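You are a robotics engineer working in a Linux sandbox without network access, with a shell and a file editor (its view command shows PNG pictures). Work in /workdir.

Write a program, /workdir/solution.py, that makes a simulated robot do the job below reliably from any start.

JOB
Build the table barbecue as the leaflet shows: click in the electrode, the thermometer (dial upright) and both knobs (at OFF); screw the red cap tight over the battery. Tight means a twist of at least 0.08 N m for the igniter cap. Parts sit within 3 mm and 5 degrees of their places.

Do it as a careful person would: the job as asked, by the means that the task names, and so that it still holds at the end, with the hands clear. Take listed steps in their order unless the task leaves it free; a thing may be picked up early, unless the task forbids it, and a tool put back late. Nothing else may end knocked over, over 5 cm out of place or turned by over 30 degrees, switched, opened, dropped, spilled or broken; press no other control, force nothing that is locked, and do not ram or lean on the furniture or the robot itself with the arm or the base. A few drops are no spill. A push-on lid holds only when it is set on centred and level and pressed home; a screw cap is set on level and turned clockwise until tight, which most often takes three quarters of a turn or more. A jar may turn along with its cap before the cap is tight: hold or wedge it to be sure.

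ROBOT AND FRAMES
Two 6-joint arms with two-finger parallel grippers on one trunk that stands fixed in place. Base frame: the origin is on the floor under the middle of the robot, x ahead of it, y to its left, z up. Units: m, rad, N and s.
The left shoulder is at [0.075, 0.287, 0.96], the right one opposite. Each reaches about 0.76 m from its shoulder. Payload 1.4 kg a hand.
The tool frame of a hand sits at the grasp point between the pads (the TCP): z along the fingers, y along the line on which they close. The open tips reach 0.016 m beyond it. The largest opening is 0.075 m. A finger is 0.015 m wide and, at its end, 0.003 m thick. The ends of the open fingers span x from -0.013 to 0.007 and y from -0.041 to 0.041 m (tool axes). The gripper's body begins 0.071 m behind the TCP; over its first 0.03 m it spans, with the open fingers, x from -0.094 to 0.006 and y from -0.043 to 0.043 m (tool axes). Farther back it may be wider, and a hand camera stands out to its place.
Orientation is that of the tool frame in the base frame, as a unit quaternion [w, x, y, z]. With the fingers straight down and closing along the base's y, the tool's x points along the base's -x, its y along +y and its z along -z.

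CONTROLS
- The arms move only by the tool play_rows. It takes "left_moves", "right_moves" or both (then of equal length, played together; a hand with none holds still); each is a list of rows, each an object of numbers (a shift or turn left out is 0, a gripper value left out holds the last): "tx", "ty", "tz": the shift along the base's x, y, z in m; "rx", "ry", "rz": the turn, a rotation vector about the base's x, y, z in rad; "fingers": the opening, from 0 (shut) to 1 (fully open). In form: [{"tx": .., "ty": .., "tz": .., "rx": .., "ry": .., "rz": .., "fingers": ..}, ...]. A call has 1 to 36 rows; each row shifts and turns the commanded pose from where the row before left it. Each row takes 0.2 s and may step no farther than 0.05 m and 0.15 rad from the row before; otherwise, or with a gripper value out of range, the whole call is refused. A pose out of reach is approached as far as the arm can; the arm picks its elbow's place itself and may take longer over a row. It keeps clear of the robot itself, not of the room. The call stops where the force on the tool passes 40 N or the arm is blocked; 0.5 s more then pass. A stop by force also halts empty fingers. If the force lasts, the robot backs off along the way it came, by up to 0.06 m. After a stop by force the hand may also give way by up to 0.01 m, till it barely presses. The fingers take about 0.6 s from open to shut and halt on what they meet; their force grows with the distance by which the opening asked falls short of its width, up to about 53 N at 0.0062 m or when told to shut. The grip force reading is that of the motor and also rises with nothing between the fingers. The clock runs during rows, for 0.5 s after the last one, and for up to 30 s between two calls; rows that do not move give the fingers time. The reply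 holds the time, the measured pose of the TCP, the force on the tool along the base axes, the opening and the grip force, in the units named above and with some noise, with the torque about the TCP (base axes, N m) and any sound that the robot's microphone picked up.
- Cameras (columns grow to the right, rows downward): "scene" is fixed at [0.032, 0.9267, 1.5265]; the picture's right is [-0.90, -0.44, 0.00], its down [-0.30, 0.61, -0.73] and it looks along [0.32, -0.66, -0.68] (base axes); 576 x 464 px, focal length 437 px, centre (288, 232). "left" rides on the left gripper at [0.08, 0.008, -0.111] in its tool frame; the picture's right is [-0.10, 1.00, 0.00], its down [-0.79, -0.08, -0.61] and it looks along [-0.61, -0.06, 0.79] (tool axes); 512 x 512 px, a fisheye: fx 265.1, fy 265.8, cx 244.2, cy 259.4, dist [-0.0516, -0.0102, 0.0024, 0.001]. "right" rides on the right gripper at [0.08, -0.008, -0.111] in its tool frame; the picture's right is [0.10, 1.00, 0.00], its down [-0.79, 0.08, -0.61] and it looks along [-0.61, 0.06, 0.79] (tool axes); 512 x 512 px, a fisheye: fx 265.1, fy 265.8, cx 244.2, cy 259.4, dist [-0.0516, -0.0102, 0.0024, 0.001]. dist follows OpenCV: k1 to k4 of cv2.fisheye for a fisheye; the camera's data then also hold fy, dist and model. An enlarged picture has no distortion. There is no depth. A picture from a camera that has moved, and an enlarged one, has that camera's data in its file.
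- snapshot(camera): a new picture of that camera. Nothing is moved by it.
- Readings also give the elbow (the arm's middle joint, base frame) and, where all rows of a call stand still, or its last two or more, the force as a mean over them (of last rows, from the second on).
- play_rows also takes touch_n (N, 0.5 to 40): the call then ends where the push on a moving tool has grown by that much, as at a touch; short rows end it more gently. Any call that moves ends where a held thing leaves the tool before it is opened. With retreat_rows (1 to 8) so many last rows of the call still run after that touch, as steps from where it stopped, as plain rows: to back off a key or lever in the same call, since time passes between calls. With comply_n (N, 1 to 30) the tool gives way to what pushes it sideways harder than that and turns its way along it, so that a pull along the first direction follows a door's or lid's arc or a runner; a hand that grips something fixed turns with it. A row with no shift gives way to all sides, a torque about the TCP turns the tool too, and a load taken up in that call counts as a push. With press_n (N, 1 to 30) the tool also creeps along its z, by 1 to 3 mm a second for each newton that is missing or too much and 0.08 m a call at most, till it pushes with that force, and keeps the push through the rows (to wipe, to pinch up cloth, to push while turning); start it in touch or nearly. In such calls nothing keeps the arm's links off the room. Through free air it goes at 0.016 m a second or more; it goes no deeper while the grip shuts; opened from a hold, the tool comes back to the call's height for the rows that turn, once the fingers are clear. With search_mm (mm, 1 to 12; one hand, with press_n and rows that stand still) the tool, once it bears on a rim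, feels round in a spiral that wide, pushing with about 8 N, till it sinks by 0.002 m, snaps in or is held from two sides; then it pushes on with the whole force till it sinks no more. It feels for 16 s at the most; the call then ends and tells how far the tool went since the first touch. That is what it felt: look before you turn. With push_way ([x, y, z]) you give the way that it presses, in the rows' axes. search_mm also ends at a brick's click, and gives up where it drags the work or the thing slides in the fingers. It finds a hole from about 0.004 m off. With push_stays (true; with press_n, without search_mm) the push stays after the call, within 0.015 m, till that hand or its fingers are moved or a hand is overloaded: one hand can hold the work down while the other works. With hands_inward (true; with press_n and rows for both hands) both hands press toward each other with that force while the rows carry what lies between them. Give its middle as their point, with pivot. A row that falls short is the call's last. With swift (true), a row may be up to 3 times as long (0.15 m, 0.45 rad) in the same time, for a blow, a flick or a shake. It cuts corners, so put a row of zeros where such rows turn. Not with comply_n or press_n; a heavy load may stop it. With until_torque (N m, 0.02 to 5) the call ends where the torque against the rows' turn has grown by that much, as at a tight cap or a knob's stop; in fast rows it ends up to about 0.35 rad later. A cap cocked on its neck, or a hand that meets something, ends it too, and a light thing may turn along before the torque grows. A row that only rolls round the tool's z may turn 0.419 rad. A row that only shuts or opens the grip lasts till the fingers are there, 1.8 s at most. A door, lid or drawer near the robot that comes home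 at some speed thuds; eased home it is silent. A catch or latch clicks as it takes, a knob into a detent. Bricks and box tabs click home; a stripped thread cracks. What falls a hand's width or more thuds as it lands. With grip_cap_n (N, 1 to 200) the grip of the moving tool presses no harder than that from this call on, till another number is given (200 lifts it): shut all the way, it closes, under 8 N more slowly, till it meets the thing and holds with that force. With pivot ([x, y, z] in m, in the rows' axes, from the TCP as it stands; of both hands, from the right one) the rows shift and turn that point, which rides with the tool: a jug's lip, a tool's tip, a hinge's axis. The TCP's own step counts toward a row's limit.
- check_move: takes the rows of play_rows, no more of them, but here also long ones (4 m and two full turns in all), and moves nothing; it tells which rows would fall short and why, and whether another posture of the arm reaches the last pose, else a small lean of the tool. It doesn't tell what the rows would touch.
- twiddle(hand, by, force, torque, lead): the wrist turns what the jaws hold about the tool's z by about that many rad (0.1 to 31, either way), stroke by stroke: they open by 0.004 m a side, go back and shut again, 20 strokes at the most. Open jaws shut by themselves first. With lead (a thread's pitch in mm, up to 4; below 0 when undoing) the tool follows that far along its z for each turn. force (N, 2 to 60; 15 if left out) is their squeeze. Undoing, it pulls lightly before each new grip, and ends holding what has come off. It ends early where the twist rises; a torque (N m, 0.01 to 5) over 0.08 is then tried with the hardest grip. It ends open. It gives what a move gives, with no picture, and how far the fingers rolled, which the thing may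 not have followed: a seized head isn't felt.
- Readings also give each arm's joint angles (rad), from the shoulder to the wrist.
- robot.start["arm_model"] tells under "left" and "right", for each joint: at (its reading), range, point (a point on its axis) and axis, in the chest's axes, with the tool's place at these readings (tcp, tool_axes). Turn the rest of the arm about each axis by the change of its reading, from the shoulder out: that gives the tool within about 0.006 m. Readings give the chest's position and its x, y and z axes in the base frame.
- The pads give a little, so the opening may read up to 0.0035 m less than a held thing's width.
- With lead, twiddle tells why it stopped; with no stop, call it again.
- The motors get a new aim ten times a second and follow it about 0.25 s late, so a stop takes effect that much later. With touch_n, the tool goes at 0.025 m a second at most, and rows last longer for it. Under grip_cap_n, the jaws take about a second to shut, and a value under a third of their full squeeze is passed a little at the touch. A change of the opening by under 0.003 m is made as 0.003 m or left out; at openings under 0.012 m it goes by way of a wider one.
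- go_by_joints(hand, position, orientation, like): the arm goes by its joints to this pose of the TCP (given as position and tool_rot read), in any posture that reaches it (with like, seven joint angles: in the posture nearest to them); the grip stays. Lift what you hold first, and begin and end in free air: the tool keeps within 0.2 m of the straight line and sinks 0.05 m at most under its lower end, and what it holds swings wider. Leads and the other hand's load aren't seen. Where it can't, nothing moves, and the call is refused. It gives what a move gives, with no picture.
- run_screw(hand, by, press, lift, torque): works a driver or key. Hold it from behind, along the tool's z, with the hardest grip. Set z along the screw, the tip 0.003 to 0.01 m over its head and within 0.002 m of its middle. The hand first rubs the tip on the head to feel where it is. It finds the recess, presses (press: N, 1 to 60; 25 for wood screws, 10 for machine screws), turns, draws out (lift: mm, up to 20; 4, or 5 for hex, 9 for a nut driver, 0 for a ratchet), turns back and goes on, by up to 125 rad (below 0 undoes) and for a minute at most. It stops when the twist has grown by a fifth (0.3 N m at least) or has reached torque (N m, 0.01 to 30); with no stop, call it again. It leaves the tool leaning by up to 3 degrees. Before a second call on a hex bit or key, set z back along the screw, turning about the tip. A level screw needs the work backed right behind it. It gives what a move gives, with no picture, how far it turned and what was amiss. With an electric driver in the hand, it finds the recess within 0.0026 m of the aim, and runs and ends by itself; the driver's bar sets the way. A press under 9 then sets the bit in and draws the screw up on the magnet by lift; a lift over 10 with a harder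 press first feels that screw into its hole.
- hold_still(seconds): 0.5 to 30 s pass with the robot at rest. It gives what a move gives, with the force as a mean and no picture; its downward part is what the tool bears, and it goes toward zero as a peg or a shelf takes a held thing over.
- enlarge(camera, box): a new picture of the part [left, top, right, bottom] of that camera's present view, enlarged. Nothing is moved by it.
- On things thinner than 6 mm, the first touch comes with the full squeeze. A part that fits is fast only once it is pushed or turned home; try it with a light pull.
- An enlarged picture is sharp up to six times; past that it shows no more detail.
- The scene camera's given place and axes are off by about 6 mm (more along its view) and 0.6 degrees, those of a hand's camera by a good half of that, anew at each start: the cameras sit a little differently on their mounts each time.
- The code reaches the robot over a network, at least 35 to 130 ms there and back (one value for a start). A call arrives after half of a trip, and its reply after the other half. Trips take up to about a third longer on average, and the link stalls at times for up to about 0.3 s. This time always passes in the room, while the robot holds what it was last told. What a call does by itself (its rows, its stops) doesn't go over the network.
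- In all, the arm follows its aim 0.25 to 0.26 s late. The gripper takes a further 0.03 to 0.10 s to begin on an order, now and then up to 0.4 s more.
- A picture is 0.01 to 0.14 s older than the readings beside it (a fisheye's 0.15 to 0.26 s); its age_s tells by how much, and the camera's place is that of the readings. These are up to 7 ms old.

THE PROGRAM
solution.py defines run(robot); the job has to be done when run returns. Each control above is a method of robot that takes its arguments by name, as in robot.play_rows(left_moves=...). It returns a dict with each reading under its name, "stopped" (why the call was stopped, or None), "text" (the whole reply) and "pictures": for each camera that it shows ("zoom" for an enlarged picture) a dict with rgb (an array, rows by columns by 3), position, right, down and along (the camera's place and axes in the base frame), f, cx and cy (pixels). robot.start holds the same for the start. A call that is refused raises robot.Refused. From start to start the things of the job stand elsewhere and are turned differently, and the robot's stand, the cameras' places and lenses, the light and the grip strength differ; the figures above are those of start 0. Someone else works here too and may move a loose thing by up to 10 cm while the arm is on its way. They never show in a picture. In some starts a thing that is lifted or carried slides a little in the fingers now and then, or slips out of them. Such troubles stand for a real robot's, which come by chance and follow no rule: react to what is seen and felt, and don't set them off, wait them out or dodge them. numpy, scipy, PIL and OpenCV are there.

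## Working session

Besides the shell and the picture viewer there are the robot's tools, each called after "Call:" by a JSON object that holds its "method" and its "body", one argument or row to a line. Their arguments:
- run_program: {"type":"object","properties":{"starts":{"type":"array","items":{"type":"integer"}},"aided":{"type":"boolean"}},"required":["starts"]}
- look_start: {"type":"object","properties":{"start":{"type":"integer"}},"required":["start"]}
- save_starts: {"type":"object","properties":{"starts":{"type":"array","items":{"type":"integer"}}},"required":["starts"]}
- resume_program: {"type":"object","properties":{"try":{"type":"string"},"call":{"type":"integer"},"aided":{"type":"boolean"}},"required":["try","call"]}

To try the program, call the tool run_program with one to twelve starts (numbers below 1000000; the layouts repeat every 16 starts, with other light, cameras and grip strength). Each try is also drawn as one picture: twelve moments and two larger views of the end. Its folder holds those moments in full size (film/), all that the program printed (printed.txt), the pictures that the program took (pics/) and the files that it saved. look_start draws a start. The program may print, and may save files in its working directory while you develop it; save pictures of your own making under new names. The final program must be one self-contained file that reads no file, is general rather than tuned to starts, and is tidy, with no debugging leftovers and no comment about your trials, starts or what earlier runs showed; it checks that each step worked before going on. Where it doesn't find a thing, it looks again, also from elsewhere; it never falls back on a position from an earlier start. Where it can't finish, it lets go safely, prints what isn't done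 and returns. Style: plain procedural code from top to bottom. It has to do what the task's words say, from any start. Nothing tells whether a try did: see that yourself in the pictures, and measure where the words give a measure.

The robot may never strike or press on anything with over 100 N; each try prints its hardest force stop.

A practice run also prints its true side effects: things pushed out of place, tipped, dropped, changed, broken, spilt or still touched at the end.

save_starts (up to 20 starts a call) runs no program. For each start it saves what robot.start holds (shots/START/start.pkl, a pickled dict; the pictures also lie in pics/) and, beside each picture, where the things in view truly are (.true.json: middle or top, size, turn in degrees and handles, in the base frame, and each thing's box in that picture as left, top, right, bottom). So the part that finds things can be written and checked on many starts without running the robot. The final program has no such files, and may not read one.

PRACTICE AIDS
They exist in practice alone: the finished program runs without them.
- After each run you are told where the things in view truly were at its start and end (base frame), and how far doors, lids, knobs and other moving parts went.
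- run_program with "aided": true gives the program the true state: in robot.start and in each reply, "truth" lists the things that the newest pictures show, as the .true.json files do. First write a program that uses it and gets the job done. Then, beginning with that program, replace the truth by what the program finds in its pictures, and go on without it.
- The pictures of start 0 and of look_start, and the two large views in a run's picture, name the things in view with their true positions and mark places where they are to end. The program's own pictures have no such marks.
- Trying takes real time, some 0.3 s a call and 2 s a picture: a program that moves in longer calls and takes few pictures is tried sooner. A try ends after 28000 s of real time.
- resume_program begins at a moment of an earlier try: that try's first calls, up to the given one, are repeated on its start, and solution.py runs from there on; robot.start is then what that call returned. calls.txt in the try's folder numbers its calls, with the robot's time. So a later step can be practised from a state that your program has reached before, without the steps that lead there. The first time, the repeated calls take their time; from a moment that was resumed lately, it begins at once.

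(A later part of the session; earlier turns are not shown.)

```bash
cd /workdir; cat src/a_base.py src/b_mesh.py src/c_models.py
```

```text
"""Builds the table barbecue with two soft arms, guided by the hand cameras."""
import functools
import itertools

import cv2
import numpy as np
from scipy.spatial import ConvexHull
from scipy.spatial.transform import Rotation

cv2.setNumThreads(1)
MM = 0.001
DEG = np.pi / 180
UP = np.array([0.0, 0.0, 1.0])

# ---------------------------------------------------------------- poses


def rot_x(a):
    c, s = np.cos(a), np.sin(a)
    return np.array([[1, 0, 0], [0, c, -s], [0, s, c]])


def rot_y(a):
    c, s = np.cos(a), np.sin(a)
    return np.array([[c, 0, s], [0, 1, 0], [-s, 0, c]])


def rot_z(a):
    c, s = np.cos(a), np.sin(a)
    return np.array([[c, -s, 0], [s, c, 0], [0, 0, 1]])


def rot(vector):
    return cv2.Rodrigues(np.asarray(vector, float))[0]


def rotvec(R):
    return Rotation.from_matrix(R).as_rotvec()


def pose(R=np.eye(3), p=(0, 0, 0)):
    T = np.eye(4)
    T[:3, :3] = R
    T[:3, 3] = p
    return T


def shift(x, y, z):
    return pose(p=(x, y, z))


def spin(a):
    return pose(rot_z(a))


def raised(T, height):
    return shift(0, 0, height) @ T


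def inverse(T):
    return np.linalg.inv(T)


def carry(T, points):
    """Points moved by a pose, or by each of a stack of poses."""
    moved = np.atleast_2d(points) @ np.swapaxes(T[..., :3, :3], -1, -2) + T[..., None, :3, 3]
    return moved if np.ndim(points) > 1 else moved[..., 0, :]


def nudge(T, step):
    """T shifted by step[:3] and turned by step[3:] about its origin, both in the outer axes."""
    return pose(rot(step[3:]) @ T[:3, :3], T[:3, 3] + step[:3])


def step_to(A, B):
    """The step for which nudge(A, step) is B."""
    return np.r_[B[:3, 3] - A[:3, 3], rotvec(B[:3, :3] @ A[:3, :3].T)]


def skew(v):
    return np.array([[0, -v[2], v[1]], [v[2], 0, -v[0]], [-v[1], v[0], 0]])


def norm(v):
    return np.linalg.norm(v, axis=-1)


def unit(v):
    return v / (norm(v)[..., None] + 1e-12)


def wrap(a):
    return (a + np.pi) % (2 * np.pi) - np.pi


def yaw_of(T):
    return np.arctan2(T[1, 0] - T[0, 1], T[0, 0] + T[1, 1])


def tilt_of(T):
    return np.arccos(np.clip(T[..., 2, 2], -1, 1))


def pointing(yaw, pitch=0.0):
    """The tool's axes with the fingers down and the camera at the back of this heading, tipped ahead by pitch."""
    return rot_z(yaw) @ rot_y(-pitch) @ np.diag([-1.0, 1.0, -1.0])


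# ---------------------------------------------------------------- meshes (given in mm)

PAINTS = {"table": (140, 142, 140), "green": (62, 104, 76), "grey": (125, 130, 135), "steel": (135, 133, 128),
          "brass": (150, 115, 35), "black": (35, 36, 38), "iron": (50, 50, 52), "white": (215, 215, 205),
          "red": (165, 45, 42), "blue": (30, 60, 125), "brown": (95, 82, 64), "wood": (110, 78, 60),
          "beech": (185, 140, 85), "hand": (58, 60, 64), "lime": (70, 150, 80)}
PAINT_NUMBER = {name: i for i, name in enumerate(PAINTS)}


def tones(rgb):
    """Lightness and two tints on a log scale, so that steps do not depend on exposure or colour cast."""
    v = np.log(np.asarray(rgb, np.float32) + 14)
    r, g, b = v[..., 0], v[..., 1], v[..., 2]
    return np.stack([(r + g + b) / 3, 2 * (r - g), 2 * (b - (r + g) / 2)], -1)


PAINT_TONES = tones(list(PAINTS.values()))


def loft(rings, paint, closed=False):
    """Skin over anticlockwise outlines; paint names one colour, or one for each band."""
    rings = np.asarray(rings, float)
    count, k = rings.shape[:2]
    bands = count if closed else count - 1
    paints = [paint] * bands if isinstance(paint, str) else paint
    faces = [(i * k + j, i * k + (j + 1) % k, (i + 1) % count * k + (j + 1) % k, (i + 1) % count * k + j)
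             for i in range(bands) for j in range(k)]
    colours = [paints[i] for i in range(bands) for _ in range(k)]
    if not closed:
        for j in range((k - 1) // 2):
            quad = (j, j + 1, k - 2 - j, k - 1 - j)
            faces += [quad[::-1], tuple((count - 1) * k + q for q in quad)]
            colours += [paints[0], paints[-1]]
    return rings.reshape(-1, 3), np.array(faces), [PAINT_NUMBER[c] for c in colours]


def lathe(profile, paint, x=0, y=0, closed=False, sides=24):
    a = np.arange(sides) * 2 * np.pi / sides
    return loft([np.c_[x + r * np.cos(a), y + r * np.sin(a), np.full(sides, z)] for r, z in profile], paint, closed)


def outline(hx, hy, z, radius=0, x=0, y=0):
    """A rectangle with these half sizes, with round corners if it has a radius."""
    turns = np.linspace(0, np.pi / 2, 5) if radius else [0]
    return [(x + sx * (hx - radius) + radius * np.cos(a + k * np.pi / 2),
             y + sy * (hy - radius) + radius * np.sin(a + k * np.pi / 2), z)
            for k, (sx, sy) in enumerate([(1, 1), (-1, 1), (-1, -1), (1, -1)]) for a in turns]


def block(x, y, hx, hy, z0, z1, paint):
    return loft([outline(hx, hy, z0, 0, x, y), outline(hx, hy, z1, 0, x, y)], paint)


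def prism(section, y0, y1, paint):
    """An anticlockwise (x, z) section drawn out along y."""
    return loft([[(x, y, z) for x, z in section] for y in (y1, y0)], paint)


def turned(piece, R, offset=(0, 0, 0)):
    return piece[0] @ R.T + offset, piece[1], piece[2]


def solid(pieces):
    """One mesh in metres, with its edges; an edge is marked where the surface folds or changes colour."""
    starts = np.cumsum([0] + [len(p[0]) for p in pieces])
    points = np.vstack([p[0] for p in pieces]) * MM
    faces = np.vstack([p[1] + s for p, s in zip(pieces, starts)])
    paint = np.concatenate([p[2] for p in pieces])
    corners = points[faces]
    normals = unit(np.cross(corners[:, 2] - corners[:, 0], corners[:, 3] - corners[:, 1]))
    sides = {}
    for f, quad in enumerate(faces.tolist()):
        for a, b in zip(quad, quad[1:] + quad[:1]):
            if a != b:
                sides.setdefault((min(a, b), max(a, b)), []).append(f)
    edges = np.array([(a, b, f[0], f[-1]) for (a, b), f in sides.items()])
    f, g = edges[:, 2], edges[:, 3]
    marked = ((normals[f] * normals[g]).sum(1) < 0.85) | (paint[f] != paint[g])
    return dict(points=points, faces=faces, paint=paint, normals=normals, edges=edges, marked=marked)


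def shell(pieces, spacing=8):
    """Convex pieces for keeping clear: the planes of each, and dots along their edges."""
    planes = [np.unique(ConvexHull(points * MM).equations.round(5), axis=0) for points, _, _ in pieces]
    dots = [np.linspace(points[a], points[b], 2 + int(norm(points[a] - points[b]) / spacing))
            for points, faces, _ in pieces for quad in faces for a, b in zip(quad, np.roll(quad, 1)) if a < b]
    dots = np.vstack(dots) * MM
    kept = np.unique(np.rint(dots / (0.3 * spacing * MM)), axis=0, return_index=True)[1]
    return dict(planes=np.vstack(planes).astype(np.float32), starts=np.cumsum([0] + [len(p) for p in planes[:-1]]),
                dots=dots[kept], low=dots.min(0), high=dots.max(0))


def clearance(points, bodies, enough=0.03):
    """The least distance, up to enough, of each set of points (..., n, 3) from bodies given as (shell, pose)."""
    flat = points.reshape(-1, 3).astype(np.float32)
    least = np.full(len(flat), enough, np.float32)
    for body, T in bodies:
        corners = carry(T, np.stack(np.meshgrid(*zip(body["low"], body["high"])), -1).reshape(-1, 3))
        near, back = np.arange(len(flat)), inverse(T).astype(np.float32)
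        for k in (2, 1, 0):
            column = flat[near, k]
            near = near[(column < corners[:, k].max() + enough) & (column > corners[:, k].min() - enough)]
        for first in range(0, len(near), 4000):
            some = near[first:first + 4000]
            heights = body["planes"][:, :3] @ carry(back, flat[some]).T + body["planes"][:, 3:]
            least[some] = np.minimum(least[some], np.maximum.reduceat(heights, body["starts"]).min(0))
    return least.reshape(points.shape[:-1]).min(-1)


# ---------------------------------------------------------------- the hand's shape, in the tool's axes

# z, then the edges in x, then the inner and the outer face beyond half the opening
FINGER = [(-65, -89.3, 6, 4.1, 23.4), (-55, -81.2, 6.1, 3.5, 24.9), (-40, -54.2, 6.2, 2.6, 18.9),
          (-25, -39.1, 6.3, 1.6, 12.5), (-12, -28.1, 6.4, 0.8, 7.3), (0, -17.4, 6.5, 0.5, 5.25), (14, -4, 6.5, 0.1, 3),
          (16, -3, 4.5, 0, 2.2)]
WIDEST = 0.075
WRIST_PIECES = [block(-44, 0, 50, 43, -101, -66, "hand"), lathe([(31, -215), (31, -101)], "hand", -44, sides=8),
                block(35, 0, 50, 8, -138, -124, "hand"), block(90, 0, 16, 22, -142, -106, "hand")]


def finger_pieces(gap, first=0, last=len(FINGER)):
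    rings = np.array([[(b, o, z), (a, o, z), (a, i, z), (b, i, z)] for z, a, b, i, o in FINGER[first:last]], float)
    rings[..., 1] += gap / MM / 2
    return [loft(rings, "hand"), loft(rings[:, ::-1] * (1, -1, 1), "hand")]


@functools.cache
def hand_shape(gap):
    fingers = finger_pieces(gap, 0, 3) + finger_pieces(gap, 2, 5) + finger_pieces(gap, 4)
    body = shell(fingers + WRIST_PIECES, 18)
    body["dots"] = np.vstack([body["dots"][body["dots"][:, 2] < -0.03], shell(fingers[2:], 7)["dots"]])
    return dict(mesh=solid(finger_pieces(gap) + WRIST_PIECES[:2]), shell=body,
                hull=body["dots"][ConvexHull(body["dots"]).vertices])


def hand_at(gap):
    return hand_shape(round(float(min(gap, WIDEST)) * 2, 3) / 2)


# ---------------------------------------------------------------- the things, each upright on z = 0


def tube(profile, paint, height, sides=16):
    return turned(lathe(profile, paint, sides=sides), rot_x(-np.pi / 2), (0, 0, height))


def firebox_pieces():
    """The panel is at -y; the origin lies under the middle of the box."""
    body = loft([outline(125.5, 81.4, 27, 10.4), outline(130.5, 86, 104, 12.4), outline(136, 91, 104, 16.4),
                 outline(136, 91, 108, 16.4), outline(130, 85, 108, 10.4), outline(130, 85, 115, 10.4),
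                 outline(126, 81.1, 118, 6.4), outline(126, 81.1, 97.5, 6.4), outline(120, 75, 97.5, 1),
                 outline(120, 75, 29.5, 1)], ["green"] * 6 + ["grey"] * 3)
    walls = [block(0, 0, 126, 82, 0, 29.5, "green")]
    fittings = [block(0, -121.8, 125, 30.2, 46, 95, "green"),
                lathe([(10.7, 95), (10.7, 99.8), (7.3, 99.8), (7.3, 95)], "black", 0, -122, sides=16),
                lathe([(5.9, 29.5), (5.9, 39.3)], "steel", -52, 0, sides=16),
                lathe([(1.6, 39.3), (1.6, 46.3), (0.9, 48.3)], "brass", -52, 0, sides=8)]
    for s in (-1, 1):
        walls += [loft([outline(3, 82, 29.5, 0, s * 123), outline(5.2, 86, 97.5, 0, s * 125.2)], "green"),
                  block(0, s * 80.5, 126, 5.5, 29.5, 97.5, "green"),
                  block(s * 128, 0, 2, 85, 97.5, 118, "green"), block(0, s * 83, 130, 2, 97.5, 118, "green"),
                  block(s * 131, 0, 5, 91, 103, 108, "green"), block(0, s * 86, 136, 5, 103, 108, "green")]
        fittings += [lathe([(2.6, 95), (2.6, 106.7), (1.4, 109.2)], "brass", s * 80, -122, sides=12),
                     lathe([(3.3, 41), (3.3, 48.6), (2.1, 51.6)], "brass", s * 80, -57, sides=12),
                     lathe([(2.25, 41), (2.25, 49.2), (1.1, 51.7)], "steel", s * 80, 57, sides=8),
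                     block(0, s * 72.4, 120, 3.3, 68.6, 68.7, "steel")]
        for e in (-1, 1):
            fittings += [block(s * 80, e * 57.1, 10.8, 8.9, 29.5, 41, "grey"),
                         block(s * 25.9, 1.1 + e * 53.9, 6.4, 1.25, 29.5, 37.6, "steel"),
                         block(s * 31.1, 1.1 + e * 48.7, 1.25, 6.4, 29.5, 37.6, "steel")]
            fittings += [prism([(e * x, 81.4), (e * x - 3, 77.4), (e * x - 3, 68.7), (e * x + 3, 68.7), (e * x + 3, 77.4)],
                               s * 72.4 - 3.3, s * 72.4 + 3.3, "steel") for x in (29.1, 50.9, 109.1)]
    return [body] + fittings, walls + fittings


def stand_pieces():
    foot = block(0, 0, 57, 204, 0, 95, "beech")
    leaflet = turned(block(0, 0, 1.5, 204, 0, 290, "white"), rot_y(0.32), (-60, 0, 95))
    behind = prism([(-65, 0), (60, 0), (60, 375), (25, 375), (-65, 95)], -210, 210, "beech")
    return [foot, leaflet], [behind]


def rack_pieces():
    wood = block(0, 0, 25, 55, 0, 24, "beech")
    return [wood] + [lathe([(r, 24), (r, 24.1)], "black", 0, y, sides=12) for r, y in ((2.5, -29), (7, 31))], [wood]


def electrode_pieces():
    return ([lathe([(5.5, 0), (6, 0.6), (6, 20.1), (2.9, 23.1)], "white", sides=20),
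             lathe([(0.9, 23.1), (0.9, 27.9)], "grey", sides=6)],
            [lathe([(6.2, 0), (6.2, 20), (1, 28)], "white", sides=12)])


def cup_pieces():
    return ([loft([outline(26.4, 48.6, 0, 7), outline(28, 49.5, 22, 7), outline(27, 48.5, 22, 6),
                   outline(25.5, 47.7, 3, 6)], "steel")], [block(0, 0, 28, 49.5, 0, 22, "steel")])


def burner_pieces():
    """The brass end is at -y."""
    rings = [lathe([(outer, 0), (outer, 2.5), (inner, 2.5), (inner, 0)], "steel", 0, y, True, 16)
             for outer, inner, y in ((9.6, 4.8, -57), (9.3, 3.3, 57))]
    body = tube([(5.5, -46), (7.5, -44.1), (8.7, -44), (8.7, -27.2), (7.5, -27.1), (7.5, 46.6), (5.5, 48.6)],
                ["brown", "brass", "brass", "brass", "brown", "brown"], 14.2)
    return (rings + [block(0, 0, 9.9, 48.5, 0, 6.6, "brown"), body],
            [block(0, 0, 10, 48.5, 0, 23, "brown"), block(0, 0, 9.6, 66.5, 0, 3, "steel")])


def tent_pieces():
    roof = [(0, 22), (-25, 9.6), (-25, 0), (-22.5, 0), (-22.5, 7), (0, 18.5), (22.5, 7), (22.5, 0), (25, 0), (25, 9.6)]
    points, faces, paint = prism(roof, -74, 74, "brown")
    ends = np.array([(0, 1, 4, 5), (1, 2, 3, 4), (5, 6, 9, 0), (6, 7, 8, 9)])
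    faces = np.vstack([faces[:10], ends[:, ::-1], ends + 10])
    return [(points, faces, paint[:1] * len(faces))], [prism(roof[:3] + roof[-2:], -74, 74, "brown")]


def grate_pieces():
    ends = [block(0, s * 76.3, 62, 3.2, 0, 13, "iron") for s in (-1, 1)]
    bars = [block(x, 0, 2.4, 73.1, 0.8, 12.8, "iron") for x in (-59.7, -48.4, -37, -11.4, 0, 11.4, 37, 48.4, 59.7)]
    return ends + bars, ends + [block(x, 0, 13.8, 73.1, 0, 13, "iron") for x in (-48.4, 0, 48.4)]


def knob_pieces():
    """The white mark points along +y."""
    return ([lathe([(17, 0), (17, 4.3), (14, 4.3), (14.2, 22)], "black"), block(0, 7.6, 1.6, 6, 22, 22.3, "white")],
            [lathe([(17.5, 0), (17.5, 4.3)], "black", sides=12), lathe([(15, 4.3), (15, 22.3)], "black", sides=12)])


def battery_pieces():
    return ([lathe([(7, 0), (7, 33.6), (7, 48.6)], ["blue", "white"], sides=20),
             lathe([(2.7, 48.6), (2.7, 50)], "steel", sides=12)], [lathe([(7.2, 0), (7.2, 50)], "blue", sides=12)])


def cap_pieces():
    return [lathe([(14.9, 4.3), (14.9, 24)], "red")], [lathe([(15.3, 0), (15.3, 24)], "red", sides=12)]


def hood_pieces():
    """The thermometer's hole is at -y."""
    dome = loft([outline(134.5, 89.5, 0, 9), outline(134.5, 89.5, 16.7, 9), outline(125.4, 80.7, 47.3, 9),
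                 outline(118.9, 72.5, 56.9, 9), outline(113.8, 66.5, 62.5, 9), outline(108.8, 61.5, 63.7, 9)], "green")
    fittings = [lathe([(11.7, 63.7), (11.7, 69), (2.5, 69), (2.5, 63.7)], ["steel", "steel", "black"], 0, -36.4, sides=16),
                block(0, 12, 61, 9, 88, 106, "wood")]
    fittings += [lathe([(5.5, 63.7), (5.5, 88)], "steel", s * 49, 12, sides=10) for s in (-1, 1)]
    return [dome] + fittings, [dome] + fittings


def thermometer_pieces():
    """The top of the dial is at +y."""
    arc = [(r * np.cos(a), r * np.sin(a)) for r, way in ((16.1, 1), (13.9, -1)) for a in np.linspace(0.81, 1.55, 4)[::way]]
    return ([lathe([(2.2, 0), (2.2, 24.2)], "steel", sides=10),
             lathe([(20, 24.2), (20, 34.2), (18.4, 36), (17, 36), (16.99, 36)], ["steel", "steel", "steel", "black"]),
             turned(block(7.6, 0, 6.1, 0.55, 36, 36.1, "red"), rot_z(-2.4)),
             lathe([(1.55, 36), (1.55, 36.2)], "white", sides=8),
             loft([[(x, y, z) for x, y in arc] for z in (36, 36.1)], "lime")],
            [lathe([(2.5, 0), (2.5, 24)], "steel", sides=6), lathe([(20.3, 24), (20.3, 36)], "steel", sides=16)])


def pad_middle(pitch, overlap):
    """The point of the pad that lies this far over the lowest point of a finger that is tipped by pitch."""
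    x, z = np.meshgrid(np.arange(-14, 7, 0.2), np.arange(-10, 16.1, 0.2))
    levels, back, front = np.array(FINGER)[:, :3].T
    pad = np.stack([x, 0 * x, z], -1)[(x >= np.interp(z, levels, back)) & (x <= np.interp(z, levels, front))]
    heights = pad @ pointing(0, pitch)[2]
    return pad[abs(heights - heights.min() - overlap) < 0.2].mean(0) * MM


def grips(points, yaws, pitches, overlap, width, tilt=0, roll=0, price=0):
    """Ways to hold a thing by these points as it lies tilted by tilt; the fingertips pass the point by overlap."""
    ways = []
    for pitch in pitches:
        pad = pad_middle(pitch * DEG, overlap)
        for (point, extra), yaw in itertools.product(points, yaws):
            R = rot_y(-tilt * DEG) @ rot_x(roll * DEG) @ pointing(yaw * DEG, pitch * DEG)
            point = np.array(point) * MM
            ways.append((pose(R, point - R @ pad), point, width * MM, price + extra + (pitch / 50) ** 2))
    return ways


def kind(pieces, turns=1, rests=(np.eye(4),)):
    """turns is the order of its symmetry about z; rests are the poses in which it can lie on the table."""
    return dict(mesh=solid(pieces[0]), shell=shell(pieces[1]), turns=turns, rests=rests)


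def part(pieces, turns, ways, slack, squeeze, rests=(np.eye(4),)):
    """A thing to be handled: the ways to hold it, how much wider the fingers open, and their force."""
    facts = kind(pieces, turns, rests)
    tools, points, widths, costs = map(np.array, zip(*ways))
    return dict(facts, tools=tools, points=points, widths=widths, costs=costs, slack=slack * MM, squeeze=squeeze)


def lying(tilt, height, middle=0):
    return raised(pose(rot_y(tilt * DEG)), height * MM) @ shift(0, 0, -middle * MM)


def along(reach, height, price):
    return [((0, y, height), price * (y / reach) ** 2) for y in np.linspace(-reach, reach, 5)]


ROUND = 24
LEANS, AROUND, ALONG, ACROSS = range(-40, 51, 5), range(0, 360, 15), (0, 180), (90, 270)
KINDS = {}


def describe_kinds():
    upright = np.eye(4)
    dial = [((0, 0, 30), 0)]
    handle = [((x, 12, 97), (x / 15) ** 2) for x in (-10, 0, 10)]
    KINDS.update(
        firebox=kind(firebox_pieces()), stand=kind(stand_pieces()), rack=kind(rack_pieces()),
        electrode=part(electrode_pieces(), ROUND, grips([((0, 0, 14), 0)], [0], LEANS, 7, 12)
                       + grips([((0, 0, 12), 0)], ALONG, LEANS, 4.6, 12, 90), 12, 30, (upright, lying(90, 6, 12))),
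        cup=part(cup_pieces(), 2, grips(along(24, 16, 0.5), ACROSS, LEANS, 8, 55)
                 + grips([((0, 48.5, 16), 0)], ALONG, LEANS, 6, 1, price=2), 14, 6),
        burner=part(burner_pieces(), 1, grips(along(22, 4.8, 0.6), ACROSS, LEANS, 3.6, 19.8), 14, 30),
        tent=part(tent_pieces(), 2, grips(along(30, 6, 0.8), ACROSS, LEANS, 4.8, 50), 14, 25),
        grate=part(grate_pieces(), 2, grips(along(10, 8, 1), ACROSS, LEANS, 6.5, 27.6), 15, 50),
        knob=part(knob_pieces(), 1, grips([((0, 0, 15), 0)], AROUND, range(-40, 41, 10), 8, 28.4), 16, 40),
        battery=part(battery_pieces(), ROUND, grips([((0, 0, 44), 0)], [0], LEANS, 5.5, 14)
                     + grips([((0, 0, 30), 0)], ALONG, LEANS, 5.5, 14, 90), 16, 25, (upright, lying(90, 7, 25))),
        cap=part(cap_pieces(), ROUND, grips([((0, 0, 16), 0)], [0], LEANS, 8, 30), 14, 20),
        hood=part(hood_pieces(), 1, grips(handle, ALONG, range(-60, 61, 5), 13, 18)
                  + grips(handle, ALONG, LEANS, 12, 24, roll=40, price=1), 20, 50),
        thermometer=part(thermometer_pieces(), ROUND, grips(dial, [0], range(-60, 76, 5), 6, 40)
                         + grips(dial, ALONG, range(-25, 16, 5), 7, 40, 90, price=1)
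                         + grips(dial, [0], LEANS, 4.8, 40, 180), 14, 30,
                         (lying(52, 0.9), lying(90, 20, 30), lying(180, 36))))
```

```bash
cd /workdir; cat src/d_fit.py src/e_arm.py src/f_world.py
```

```text
# ---------------------------------------------------------------- fitting meshes to pictures


def project(lens, X):
    """Pixels of points that are given in the camera's axes."""
    if "dist" not in lens:
        return X[..., :2] / np.maximum(X[..., 2:], 1e-4) * lens["f"] + (lens["cx"], lens["cy"])
    r = np.hypot(X[..., 0], X[..., 1]) + 1e-12
    t = np.arctan2(r, X[..., 2])
    bent = t * np.polyval(list(lens["dist"])[::-1] + [1], t * t)
    return X[..., :2] * (bent / r)[..., None] * (lens["f"], lens["fy"]) + (lens["cx"], lens["cy"])


def rays(lens, pixels):
    """Unit directions, in the camera's axes, of these pixels."""
    v = (np.asarray(pixels, float) - (lens["cx"], lens["cy"])) / (lens["f"], lens.get("fy", lens["f"]))
    if "dist" not in lens:
        return unit(np.concatenate([v, np.ones_like(v[..., :1])], -1))
    bent = norm(v) + 1e-12
    t = bent
    for _ in range(8):
        t = bent / np.polyval(list(lens["dist"])[::-1] + [1], np.minimum(t * t, 2))
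    return np.concatenate([v * (np.sin(t) / bent)[..., None], np.cos(t)[..., None]], -1)


def in_picture(lens, pixels, border=4):
    height, width = lens["rgb"].shape[:2]
    inside = ((pixels > border) & (pixels < (width - border, height - border))).all(-1)
    if "dist" in lens:
        inside &= norm(pixels - (lens["cx"], lens["cy"])) < 1.0 * lens["f"] - border
    return inside


def sample(image, pixels):
    at = (pixels - 0.5).astype(np.float32)
    return cv2.remap(image, at[..., 0], at[..., 1], cv2.INTER_LINEAR, borderMode=cv2.BORDER_REPLICATE)


def first_hits(directions, bodies):
    """Distance, paint, normal and body number of what each ray meets first; bodies are (mesh, pose in the camera)."""
    count = len(directions)
    depth, paint, normal, body = np.full(count, 9.0), np.zeros(count, int), np.zeros((count, 3)), np.full(count, -1)
    d = directions.astype(np.float32)
    for number, (mesh, T) in enumerate(bodies):
        points = carry(T, mesh["points"])
        middle = (points.max(0) + points.min(0)) / 2
        ratio = norm(points - middle).max() / norm(middle)
        near = np.flatnonzero(d @ unit(middle) > (np.sqrt(1 - ratio ** 2) if ratio < 1 else -1))
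        if not len(near):
            continue
        normals = mesh["normals"] @ T[:3, :3].T
        corners = points[mesh["faces"]]
        offset = (normals * corners[:, 0]).sum(1)
        front = np.flatnonzero(offset < 0)
        corners = unit(corners[front])
        centre = unit(corners.sum(1))
        spread = (corners * centre[:, None]).sum(2).min(1)
        ray, face = np.nonzero(d[near] @ centre.T.astype(np.float32) > (spread - 1e-6).astype(np.float32))
        ray = near[ray]
        walls = np.cross(corners, np.roll(corners, -1, 1))
        inside = (np.einsum("ij,ikj->ik", directions[ray], walls[face]) <= 1e-12).all(1)
        ray, face = ray[inside], front[face[inside]]
        far = offset[face] / np.minimum((directions[ray] * normals[face]).sum(1), -1e-9)
        order = np.argsort(-far)
        order = order[far[order] < depth[ray[order]]]
        ray, face = ray[order], face[order]
        depth[ray], paint[ray], normal[ray], body[ray] = far[order], mesh["paint"][face], normals[face], number
    return depth, paint, normal, body


def edge_points(lens, mesh, T, others, spacing):
    """Points on the visible edges of a mesh at pose T in the camera, with the step in tone expected across them."""
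    X = carry(T, mesh["points"])
    facing = ((mesh["normals"] @ T[:3, :3].T) * X[mesh["faces"][:, 0]]).sum(1) < 0
    a, b, f, g = mesh["edges"].T
    edge = np.flatnonzero((facing[f] != facing[g]) | (mesh["marked"] & facing[f]))
    A, B = X[a[edge]], X[b[edge]]
    length = np.r_[0, np.cumsum(norm(unit(A) - unit(B)) * lens["f"])]
    at = np.arange(spacing / 2, length[-1], spacing)
    k = np.searchsorted(length, at) - 1
    share = (at - length[k]) / (length[k + 1] - length[k])
    P = A[k] + share[:, None] * (B[k] - A[k])
    pixel = project(lens, P)
    keep = in_picture(lens, pixel) & (P[:, 2] > 0.01)
    k, share, P, pixel = k[keep], share[keep], P[keep], pixel[keep]
    along = unit(project(lens, P + 1e-4 * unit(B[k] - A[k])) - pixel)
    across = along[:, ::-1] * (-1, 1)
    directions = np.vstack([unit(P), rays(lens, pixel - 1.2 * across), rays(lens, pixel + 1.2 * across)])
    depth, paint, normal, body = (np.split(v, 3) for v in first_hits(directions, [(mesh, T)] + others))
    far = norm(P)
    seen = depth[0] > far - 0.6 * MM
    for side in (1, 2):
        seen &= (body[side] <= 0) | (depth[side] > far - 3 * MM)
    seen &= (paint[1] != paint[2]) | ((normal[1] * normal[2]).sum(1) < 0.9) | (abs(depth[1] - depth[2]) > 3 * MM)
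    step = PAINT_TONES[paint[2]] - PAINT_TONES[paint[1]]
    step[:, 0] = np.sign(step[:, 0]) * np.maximum(abs(step[:, 0]) - 0.45, 0)
    return dict(P=P[seen], pixel=pixel[seen], across=across[seen], step=step[seen], edge=edge[k][seen],
                share=share[seen])


def picture_tones(lens):
    if "tones" not in lens:
        lens["tones"] = tones(cv2.GaussianBlur(lens["rgb"].astype(np.float32), (0, 0), 0.7))
    return lens["tones"]


def nearby_edges(lens, points, reach, most=5):
    """Offsets (px) and strengths (0 to 1) of the picture's best edges across each point."""
    offsets = np.arange(-reach - 1.5, reach + 2)
    across = points["across"][:, None]
    line = points["pixel"][:, None] + offsets[None, :, None] * across
    profile = sum(sample(picture_tones(lens), line + k * across[..., ::-1] * (1, -1)) for k in (-2, 0, 2)) / 3
    slope = np.diff(profile, axis=1)
    size = norm(points["step"])
    signed = np.maximum((slope * unit(points["step"])[:, None]).sum(2), 0)
    answer = np.where(size[:, None] > 0.3, signed, norm(slope))
    left, mid, right = answer[:, :-2], answer[:, 1:-1], answer[:, 2:]
    peak = (mid > left) & (mid >= right) & in_picture(lens, line[:, 1:-2], 2)
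    place = np.arange(-reach, reach + 1) + 0.5 * (right - left) / np.maximum(2 * mid - left - right, 1e-6)
    faint = (0.016 + 0.045 * np.minimum(size, 1))[:, None]
    strength = peak * mid ** 2 / (mid ** 2 + faint ** 2) * (0.6 + 0.4 * mid / (mid.max(1, keepdims=True) + 1e-9))
    best = np.argsort(-strength, 1)[:, :most]
    return np.take_along_axis(place, best, 1), np.take_along_axis(strength, best, 1)


def pixel_motion(lens, points, C, origin):
    """How each point moves across its edge (px) for a step of the body about origin; C is the camera's pose."""
    P = points["P"]
    pull = np.stack([((project(lens, P + 1e-5 * e) - points["pixel"]) * points["across"]).sum(1)
                     for e in np.eye(3)], 1) / 1e-5 @ C[:3, :3].T
    return np.hstack([pull, np.cross(carry(C, P) - origin, pull)])


def coarse_search(J, place, strength, blur):
    """The shift, in units of the prior, at which most points meet an edge: a narrowing random search."""
    pick = np.random.default_rng(0)
    if len(J) > 260:
        some = pick.choice(len(J), 260, replace=False)
        J, place, strength = J[some], place[some], strength[some]
    span = int(abs(place[strength > 0]).max(initial=1)) + 4
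    grid = np.arange(-span, span + 0.5, 0.5)
    mean, root, best = np.zeros(J.shape[1]), np.eye(J.shape[1]), np.zeros(J.shape[1])
    for _ in range(7):
        width = max(blur, 0.2 * np.median(norm(J @ root)))
        table = (strength[..., None] * np.exp(-0.5 * ((grid - place[..., None]) / width) ** 2)).max(1)
        tries = np.vstack([best, mean + pick.standard_normal((500, len(mean))) @ root.T])
        cell = np.clip(np.rint((tries @ J.T + span) * 2), 0, len(grid) - 1).astype(int)
        score = table[np.arange(len(J)), cell].mean(1) - 0.004 * (tries ** 2).sum(1)
        elite = tries[np.argsort(-score)[:30]]
        best, mean = elite[0], elite.mean(0)
        root = np.linalg.cholesky(1.3 * np.cov(elite.T).reshape(len(mean), -1) + 0.08 * root @ root.T)
    return best


def fit(views, mesh, T, spread, others=(), rounds=3, search=True):
    """Fits a mesh to pictures. views are (lens, camera pose), others (mesh, pose), all in one frame.

    The columns of spread are the steps of T that are as likely as one standard deviation. The result holds the pose,
    the information that the pictures gave about it, the share of edge points that found an edge and their number."""
    start, z = T, np.zeros(spread.shape[1])
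    result = dict(T=T, info=np.zeros((6, 6)), pull=np.zeros(6), score=0.0, count=0, z=z)
    for turn in range(rounds):
        wide = search and turn < max(1, rounds - 2)
        J, place, strength = [], [], []
        for lens, C in views:
            back = inverse(C)
            size = norm(np.ptp(mesh["points"], axis=0)) / norm((back @ T)[:3, 3]) * lens["f"]
            points = edge_points(lens, mesh, back @ T, [(m, back @ S) for m, S in others],
                                 np.clip(size / (25 if wide else 50), 2, 9))
            if len(points["P"]) < 6:
                continue
            J.append(pixel_motion(lens, points, C, T[:3, 3]))
            doubt = np.percentile(norm(J[-1] @ spread), 80) * (2.6 if turn == 0 else 1)
            found = nearby_edges(lens, points, int(np.clip(doubt, 5, 60)) if wide else 5)
            place.append(found[0])
            strength.append(found[1])
        if not J:
            return dict(result, score=0.0, count=0)
        J, place, strength = np.vstack(J), np.vstack(place), np.vstack(strength)
        A = J @ spread
        weight = min(1.0, 120 / len(J)) / 0.7 ** 2
        if wide:
            shrink = 0.4 ** turn
            dz = coarse_search(A * shrink, place, strength, 1.2) * shrink
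        else:
            dz = np.zeros_like(z)
        for width in (2.0, 1.5, 1.2, 1.0, 1.0, 1.0):
            miss = place - (A @ dz)[:, None]
            match = strength * np.exp(-0.5 * (miss / width) ** 2)
            best = match.argmax(1)[:, None]
            w, aim = np.take_along_axis(match, best, 1)[:, 0], np.take_along_axis(place, best, 1)[:, 0]
            dz = np.linalg.solve(A.T * w @ A * weight + np.eye(len(z)), A.T @ (w * aim) * weight - z)
        z = z + dz
        T = nudge(start, spread @ z)
        result = dict(T=T, info=J.T * w @ J * weight, pull=J.T @ (w * (aim - A @ dz)) * weight,
                      score=w.mean(), count=len(w), z=z)
    return result


# ---------------------------------------------------------------- the arms

HANDS = ("left", "right")
SIDE = {"left": -1.0, "right": 1.0}
JOINT_LOW = np.array([-2.583, -1.536, 0.035, -1.536, 0.035, -2.059])
JOINT_HIGH = np.array([3.019, 2.059, 3.054, 1.536, 3.107, 2.059])
SHOULDER, UPPER_ARM, FOREARM, WRIST = 0.02, 0.264, np.array([-0.06, 0, 0.245]), 0.074
WRIST_TO_TCP = np.array([0.044, 0, 0.1663])


def other(hand):
    return HANDS[hand == "left"]


def arm_base(hand):
    return np.array([0.06, -0.3 * SIDE[hand], 0.96])


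def arm_chain(hand, q):
    """A point on each joint's axis, the axes and the tool's pose."""
    s = SIDE[hand]
    R1 = rot_z(s * q[0])
    R4 = R1 @ rot_y(q[1] + q[2] + q[3])
    R5 = R4 @ rot_x(s * q[4])
    R = R5 @ rot_y(q[5]) @ [[1, 0, 0], [0, 0, s], [0, -s, 0]]
    points = np.cumsum([arm_base(hand), R1[:, 0] * SHOULDER, (R1 @ rot_y(q[1]))[:, 2] * UPPER_ARM,
                        R1 @ rot_y(q[1] + q[2]) @ FOREARM, R4[:, 2] * WRIST, np.zeros(3)], 0)
    axes = np.array([s * UP, R1[:, 1], R1[:, 1], R1[:, 1], s * R4[:, 0], R5[:, 1]])
    return points, axes, pose(R, points[5] + R @ WRIST_TO_TCP)


def forward(hand, q):
    return arm_chain(hand, q)[2]


def joint_motion(hand, q, point):
    """The step of a point of the tool (in the base frame) for a turn of each joint."""
    points, axes, _ = arm_chain(hand, q)
    return np.vstack([np.cross(axes, point - points).T, axes.T])


def joints_for(hand, T):
    """Joint angles (elbow up) for one tool pose or a stack of them; NaN where the arm is too short."""
    s = SIDE[hand]
    R = T[..., :3, :3]
    w = T[..., :3, 3] - R @ WRIST_TO_TCP - arm_base(hand)
    swing = np.arctan2(w[..., 1], w[..., 0])
    c, n = np.cos(swing)[..., None], np.sin(swing)[..., None]
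    outward, sideways = c * R[..., 0, :] + n * R[..., 1, :], c * R[..., 1, :] - n * R[..., 0, :]
    q5 = np.arccos(np.clip(s * sideways[..., 2], -1, 1))
    q6 = np.arctan2(s * sideways[..., 0], sideways[..., 1])
    pitch = np.arctan2(outward[..., 2], R[..., 2, 2]) % (2 * np.pi)
    r = np.hypot(w[..., 0], w[..., 1]) - SHOULDER - WRIST * np.sin(pitch)
    u = w[..., 2] - WRIST * np.cos(pitch)
    fore = norm(FOREARM)
    cosine = (r * r + u * u - UPPER_ARM ** 2 - fore ** 2) / (2 * UPPER_ARM * fore)
    bend = np.arccos(np.where(abs(cosine) < 1, cosine, np.nan))
    q2 = np.arctan2(r, u) - np.arctan2(fore * np.sin(bend), UPPER_ARM + fore * np.cos(bend))
    q3 = bend + np.arctan2(-FOREARM[0], FOREARM[2])
    return np.stack([s * swing, q2, q3, pitch - q2 - q3, q5, q6], -1)


def joint_room(q):
    """How far (rad) a posture is from the nearest joint stop and from a straight elbow."""
    room = np.minimum(np.minimum(q - JOINT_LOW, JOINT_HIGH - q).min(-1), (q[..., 2] - 0.5) / 2)
    return np.where(np.isnan(room), -1, room)


# ---------------------------------------------------------------- what is believed: one Kalman filter over all frames
#
# Every node has a parent, a pose T in it and six places in the filter. An arm has fifteen: the zero error of each
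# joint, the sag of three of them under the arm's weight, and the present play in each.

NODES = {}
ARMS = {}
BELIEF = {"cov": np.zeros((0, 0))}
PLAY = np.array([0.07, 0.1, 0.12, 0.15, 0.15, 0.2]) * DEG


def new_places(sigmas):
    old = len(BELIEF["cov"])
    BELIEF["cov"] = np.pad(BELIEF["cov"], (0, len(sigmas)))
    BELIEF["cov"][old:, old:] = np.diag(np.square(sigmas))
    return np.arange(old, old + len(sigmas))


def doubt(across, height, tilt, turn):
    """The spread of a pose, from mm and degrees."""
    return np.diag([across * MM, across * MM, height * MM, tilt * DEG, tilt * DEG, turn * DEG])


def set_node(name, parent, T, spread, **facts):
    """Enters a node, or gives it a new pose that owes nothing to its past."""
    node = NODES.setdefault(name, {})
    if "places" not in node:
        node["places"] = new_places(np.zeros(6))
    node.update(parent=parent, T=T, **facts)
    places = node["places"]
    BELIEF["cov"][places] = 0
    BELIEF["cov"][:, places] = 0
    loosen(name, spread)


def loosen(name, spread):
    places = NODES[name]["places"]
    BELIEF["cov"][np.ix_(places, places)] += spread @ spread.T


def note_pose(hand, read):
    """Enters the tool's pose as the motors tell it; the play in the joints is forgotten as they move."""
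    arm = ARMS[hand]
    q = joints_for(hand, read)
    if np.isnan(q).any():
        q = arm["encoders"]
    moved = abs(q - arm.get("q", q))
    kept = np.exp(-moved.max() / 0.25 - moved / 0.08)
    play = arm["places"][9:]
    arm["errors"][9:] *= kept
    BELIEF["cov"][play] *= kept[:, None]
    BELIEF["cov"][:, play] *= kept
    BELIEF["cov"][play, play] += PLAY ** 2 * (1 - kept ** 2)
    arm["q"] = q


def note_readings(reply):
    for hand in HANDS:
        w, x, y, z = reply[hand + "_tool_rot"]
        ARMS[hand].update(read=pose(Rotation.from_quat([x, y, z, w]).as_matrix(), reply[hand + "_position"]),
                          encoders=np.delete(reply[hand + "_joint angles"], 2), gap=reply[hand + "_finger_gap"],
                          force=np.array(reply.get(hand + "_mean force", reply[hand + "_force"])),
                          torque=np.array(reply[hand + "_wrist_torque"]), squeeze=reply[hand + "_gripper_force"])
        note_pose(hand, ARMS[hand]["read"])


def joint_errors(hand, q):
    """True less read joint angles at this posture, and their dependence on the arm's places in the filter."""
    points, axes, T = arm_chain(hand, q)
    weights = np.array([points[2], points[3], carry(T, [-0.04, 0, -0.13])])
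    levers = np.cross(weights[None] - points[1:4, None], -UP) @ axes[1]
    sag = (levers * np.triu(np.ones((3, 3)))) @ [12, 10, 10] - [5, 4, 0]
    share = np.hstack([np.eye(6), np.eye(6)[:, 1:4] * sag, np.eye(6)])
    return share @ ARMS[hand]["errors"], share


def true_joints(hand):
    return ARMS[hand]["q"] + joint_errors(hand, ARMS[hand]["q"])[0]


def lever(offset):
    """Carries a step over to a point that lies this far off."""
    L = np.eye(6)
    L[:3, 3:] = -skew(offset)
    return L


def both(R):
    return np.kron(np.eye(2), R)


def trace(name):
    """A node's pose in the base frame, and how it steps with each place of the filter."""
    J = np.zeros((6, len(BELIEF["cov"])))
    if name is None:
        return np.eye(4), J
    if name in ARMS:
        arm = ARMS[name]
        error, share = joint_errors(name, arm["q"])
        T = forward(name, arm["q"] + error)
        J[:, arm["places"]] = joint_motion(name, arm["q"] + error, T[:3, 3]) @ share
        return T, J
    node = NODES[name]
    P, J = trace(node["parent"])
    T = P @ node["T"]
    J = lever(T[:3, 3] - P[:3, 3]) @ J
    J[:, node["places"]] += both(P[:3, :3])
    return T, J


def where(name):
    if name in NODES:
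        return where(NODES[name]["parent"]) @ NODES[name]["T"]
    return np.eye(4) if name is None else forward(name, true_joints(name))


def relative(name, base):
    """The pose of a node in the base frame, and how it steps against another node."""
    (T, J), (B, K) = trace(name), trace(base)
    return T, J - lever(T[:3, 3] - B[:3, 3]) @ K


def reparent(name, parent):
    node = NODES[name]
    T, H = relative(name, parent)
    back = inverse(where(parent))
    A = np.eye(len(BELIEF["cov"]))
    A[node["places"]] = both(back[:3, :3]) @ H
    BELIEF["cov"] = A @ BELIEF["cov"] @ A.T
    node.update(parent=parent, T=back @ T)


def root_of(cov):
    values, vectors = np.linalg.eigh(cov + np.eye(6) * 1e-12)
    return vectors * np.sqrt(np.maximum(values, 1e-12))


def apply_change(change):
    for node in NODES.values():
        node["T"] = nudge(node["T"], change[node["places"]])
    for arm in ARMS.values():
        arm["errors"] += change[arm["places"]]


def absorb(name, base, found, info, pull=np.zeros(6)):
    """Takes in that a node stands at the pose found, if base stands where it is believed to, with this information."""
    P, before = BELIEF["cov"], where(base)
    total = np.zeros(len(P))
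    for _ in range(3):
        T, H = relative(name, base)
        moved = where(base) @ inverse(before)
        turn = both(moved[:3, :3])
        now = turn @ info @ turn.T
        gain = P @ H.T @ np.linalg.inv(np.eye(6) + now @ H @ P @ H.T)
        change = gain @ (turn @ pull + now @ (step_to(T, moved @ found) + H @ total)) - total
        apply_change(change)
        total += change
    P = P - gain @ now @ H @ P
    BELIEF["cov"] = (P + P.T) / 2


def spread_against(name, base):
    H = relative(name, base)[1]
    return root_of(H @ BELIEF["cov"] @ H.T)


def take_fit(name, base, result, floor=doubt(0.2, 0.2, 0.15, 0.15)):
    """Absorbs a fit, but trusts it no further than the mesh is true."""
    damp = np.linalg.inv(np.eye(6) + result["info"] @ floor @ floor.T)
    absorb(name, base, result["T"], damp @ result["info"], damp @ result["pull"])


def camera_pose(lens):
    axes = np.array([lens["right"], lens["down"], lens["along"]]).T
    return pose(Rotation.from_matrix(axes).as_matrix(), lens["position"])


def begin_belief(start):
    NODES.clear()
    BELIEF["cov"] = np.zeros((0, 0))
    for hand in HANDS:
        ARMS[hand] = dict(errors=np.zeros(15), places=new_places(np.r_[[2 * DEG] * 6, [0.1 * DEG] * 3, PLAY]),
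                          lead=np.zeros(6))
    note_readings(start)
    for hand in HANDS:
        lens = start["pictures"][hand]
        mount = inverse(ARMS[hand]["read"]) @ camera_pose(lens)
        ARMS[hand].update(mount=mount, lens=lens)
        set_node(hand + " camera", hand, mount, doubt(3.5, 3.5, 0.35, 0.35))
    set_node("table", None, shift(0, 0, 0.74), doubt(0, 3, 0, 0))


def things(*kinds):
    return [name for name, node in NODES.items() if "kind" in node and (not kinds or node["kind"] in kinds)]


def kind_of(name):
    return KINDS[NODES[name]["kind"]]


def holder_of(name):
    return NODES[name]["parent"] if NODES[name]["parent"] in HANDS else None


def load_of(hand):
    return next((name for name in things() if holder_of(name) == hand), None)


def middle_of(name):
    return carry(where(name), (kind_of(name)["shell"]["low"] + kind_of(name)["shell"]["high"]) / 2)


def table_height():
    return NODES["table"]["T"][2, 3]
```

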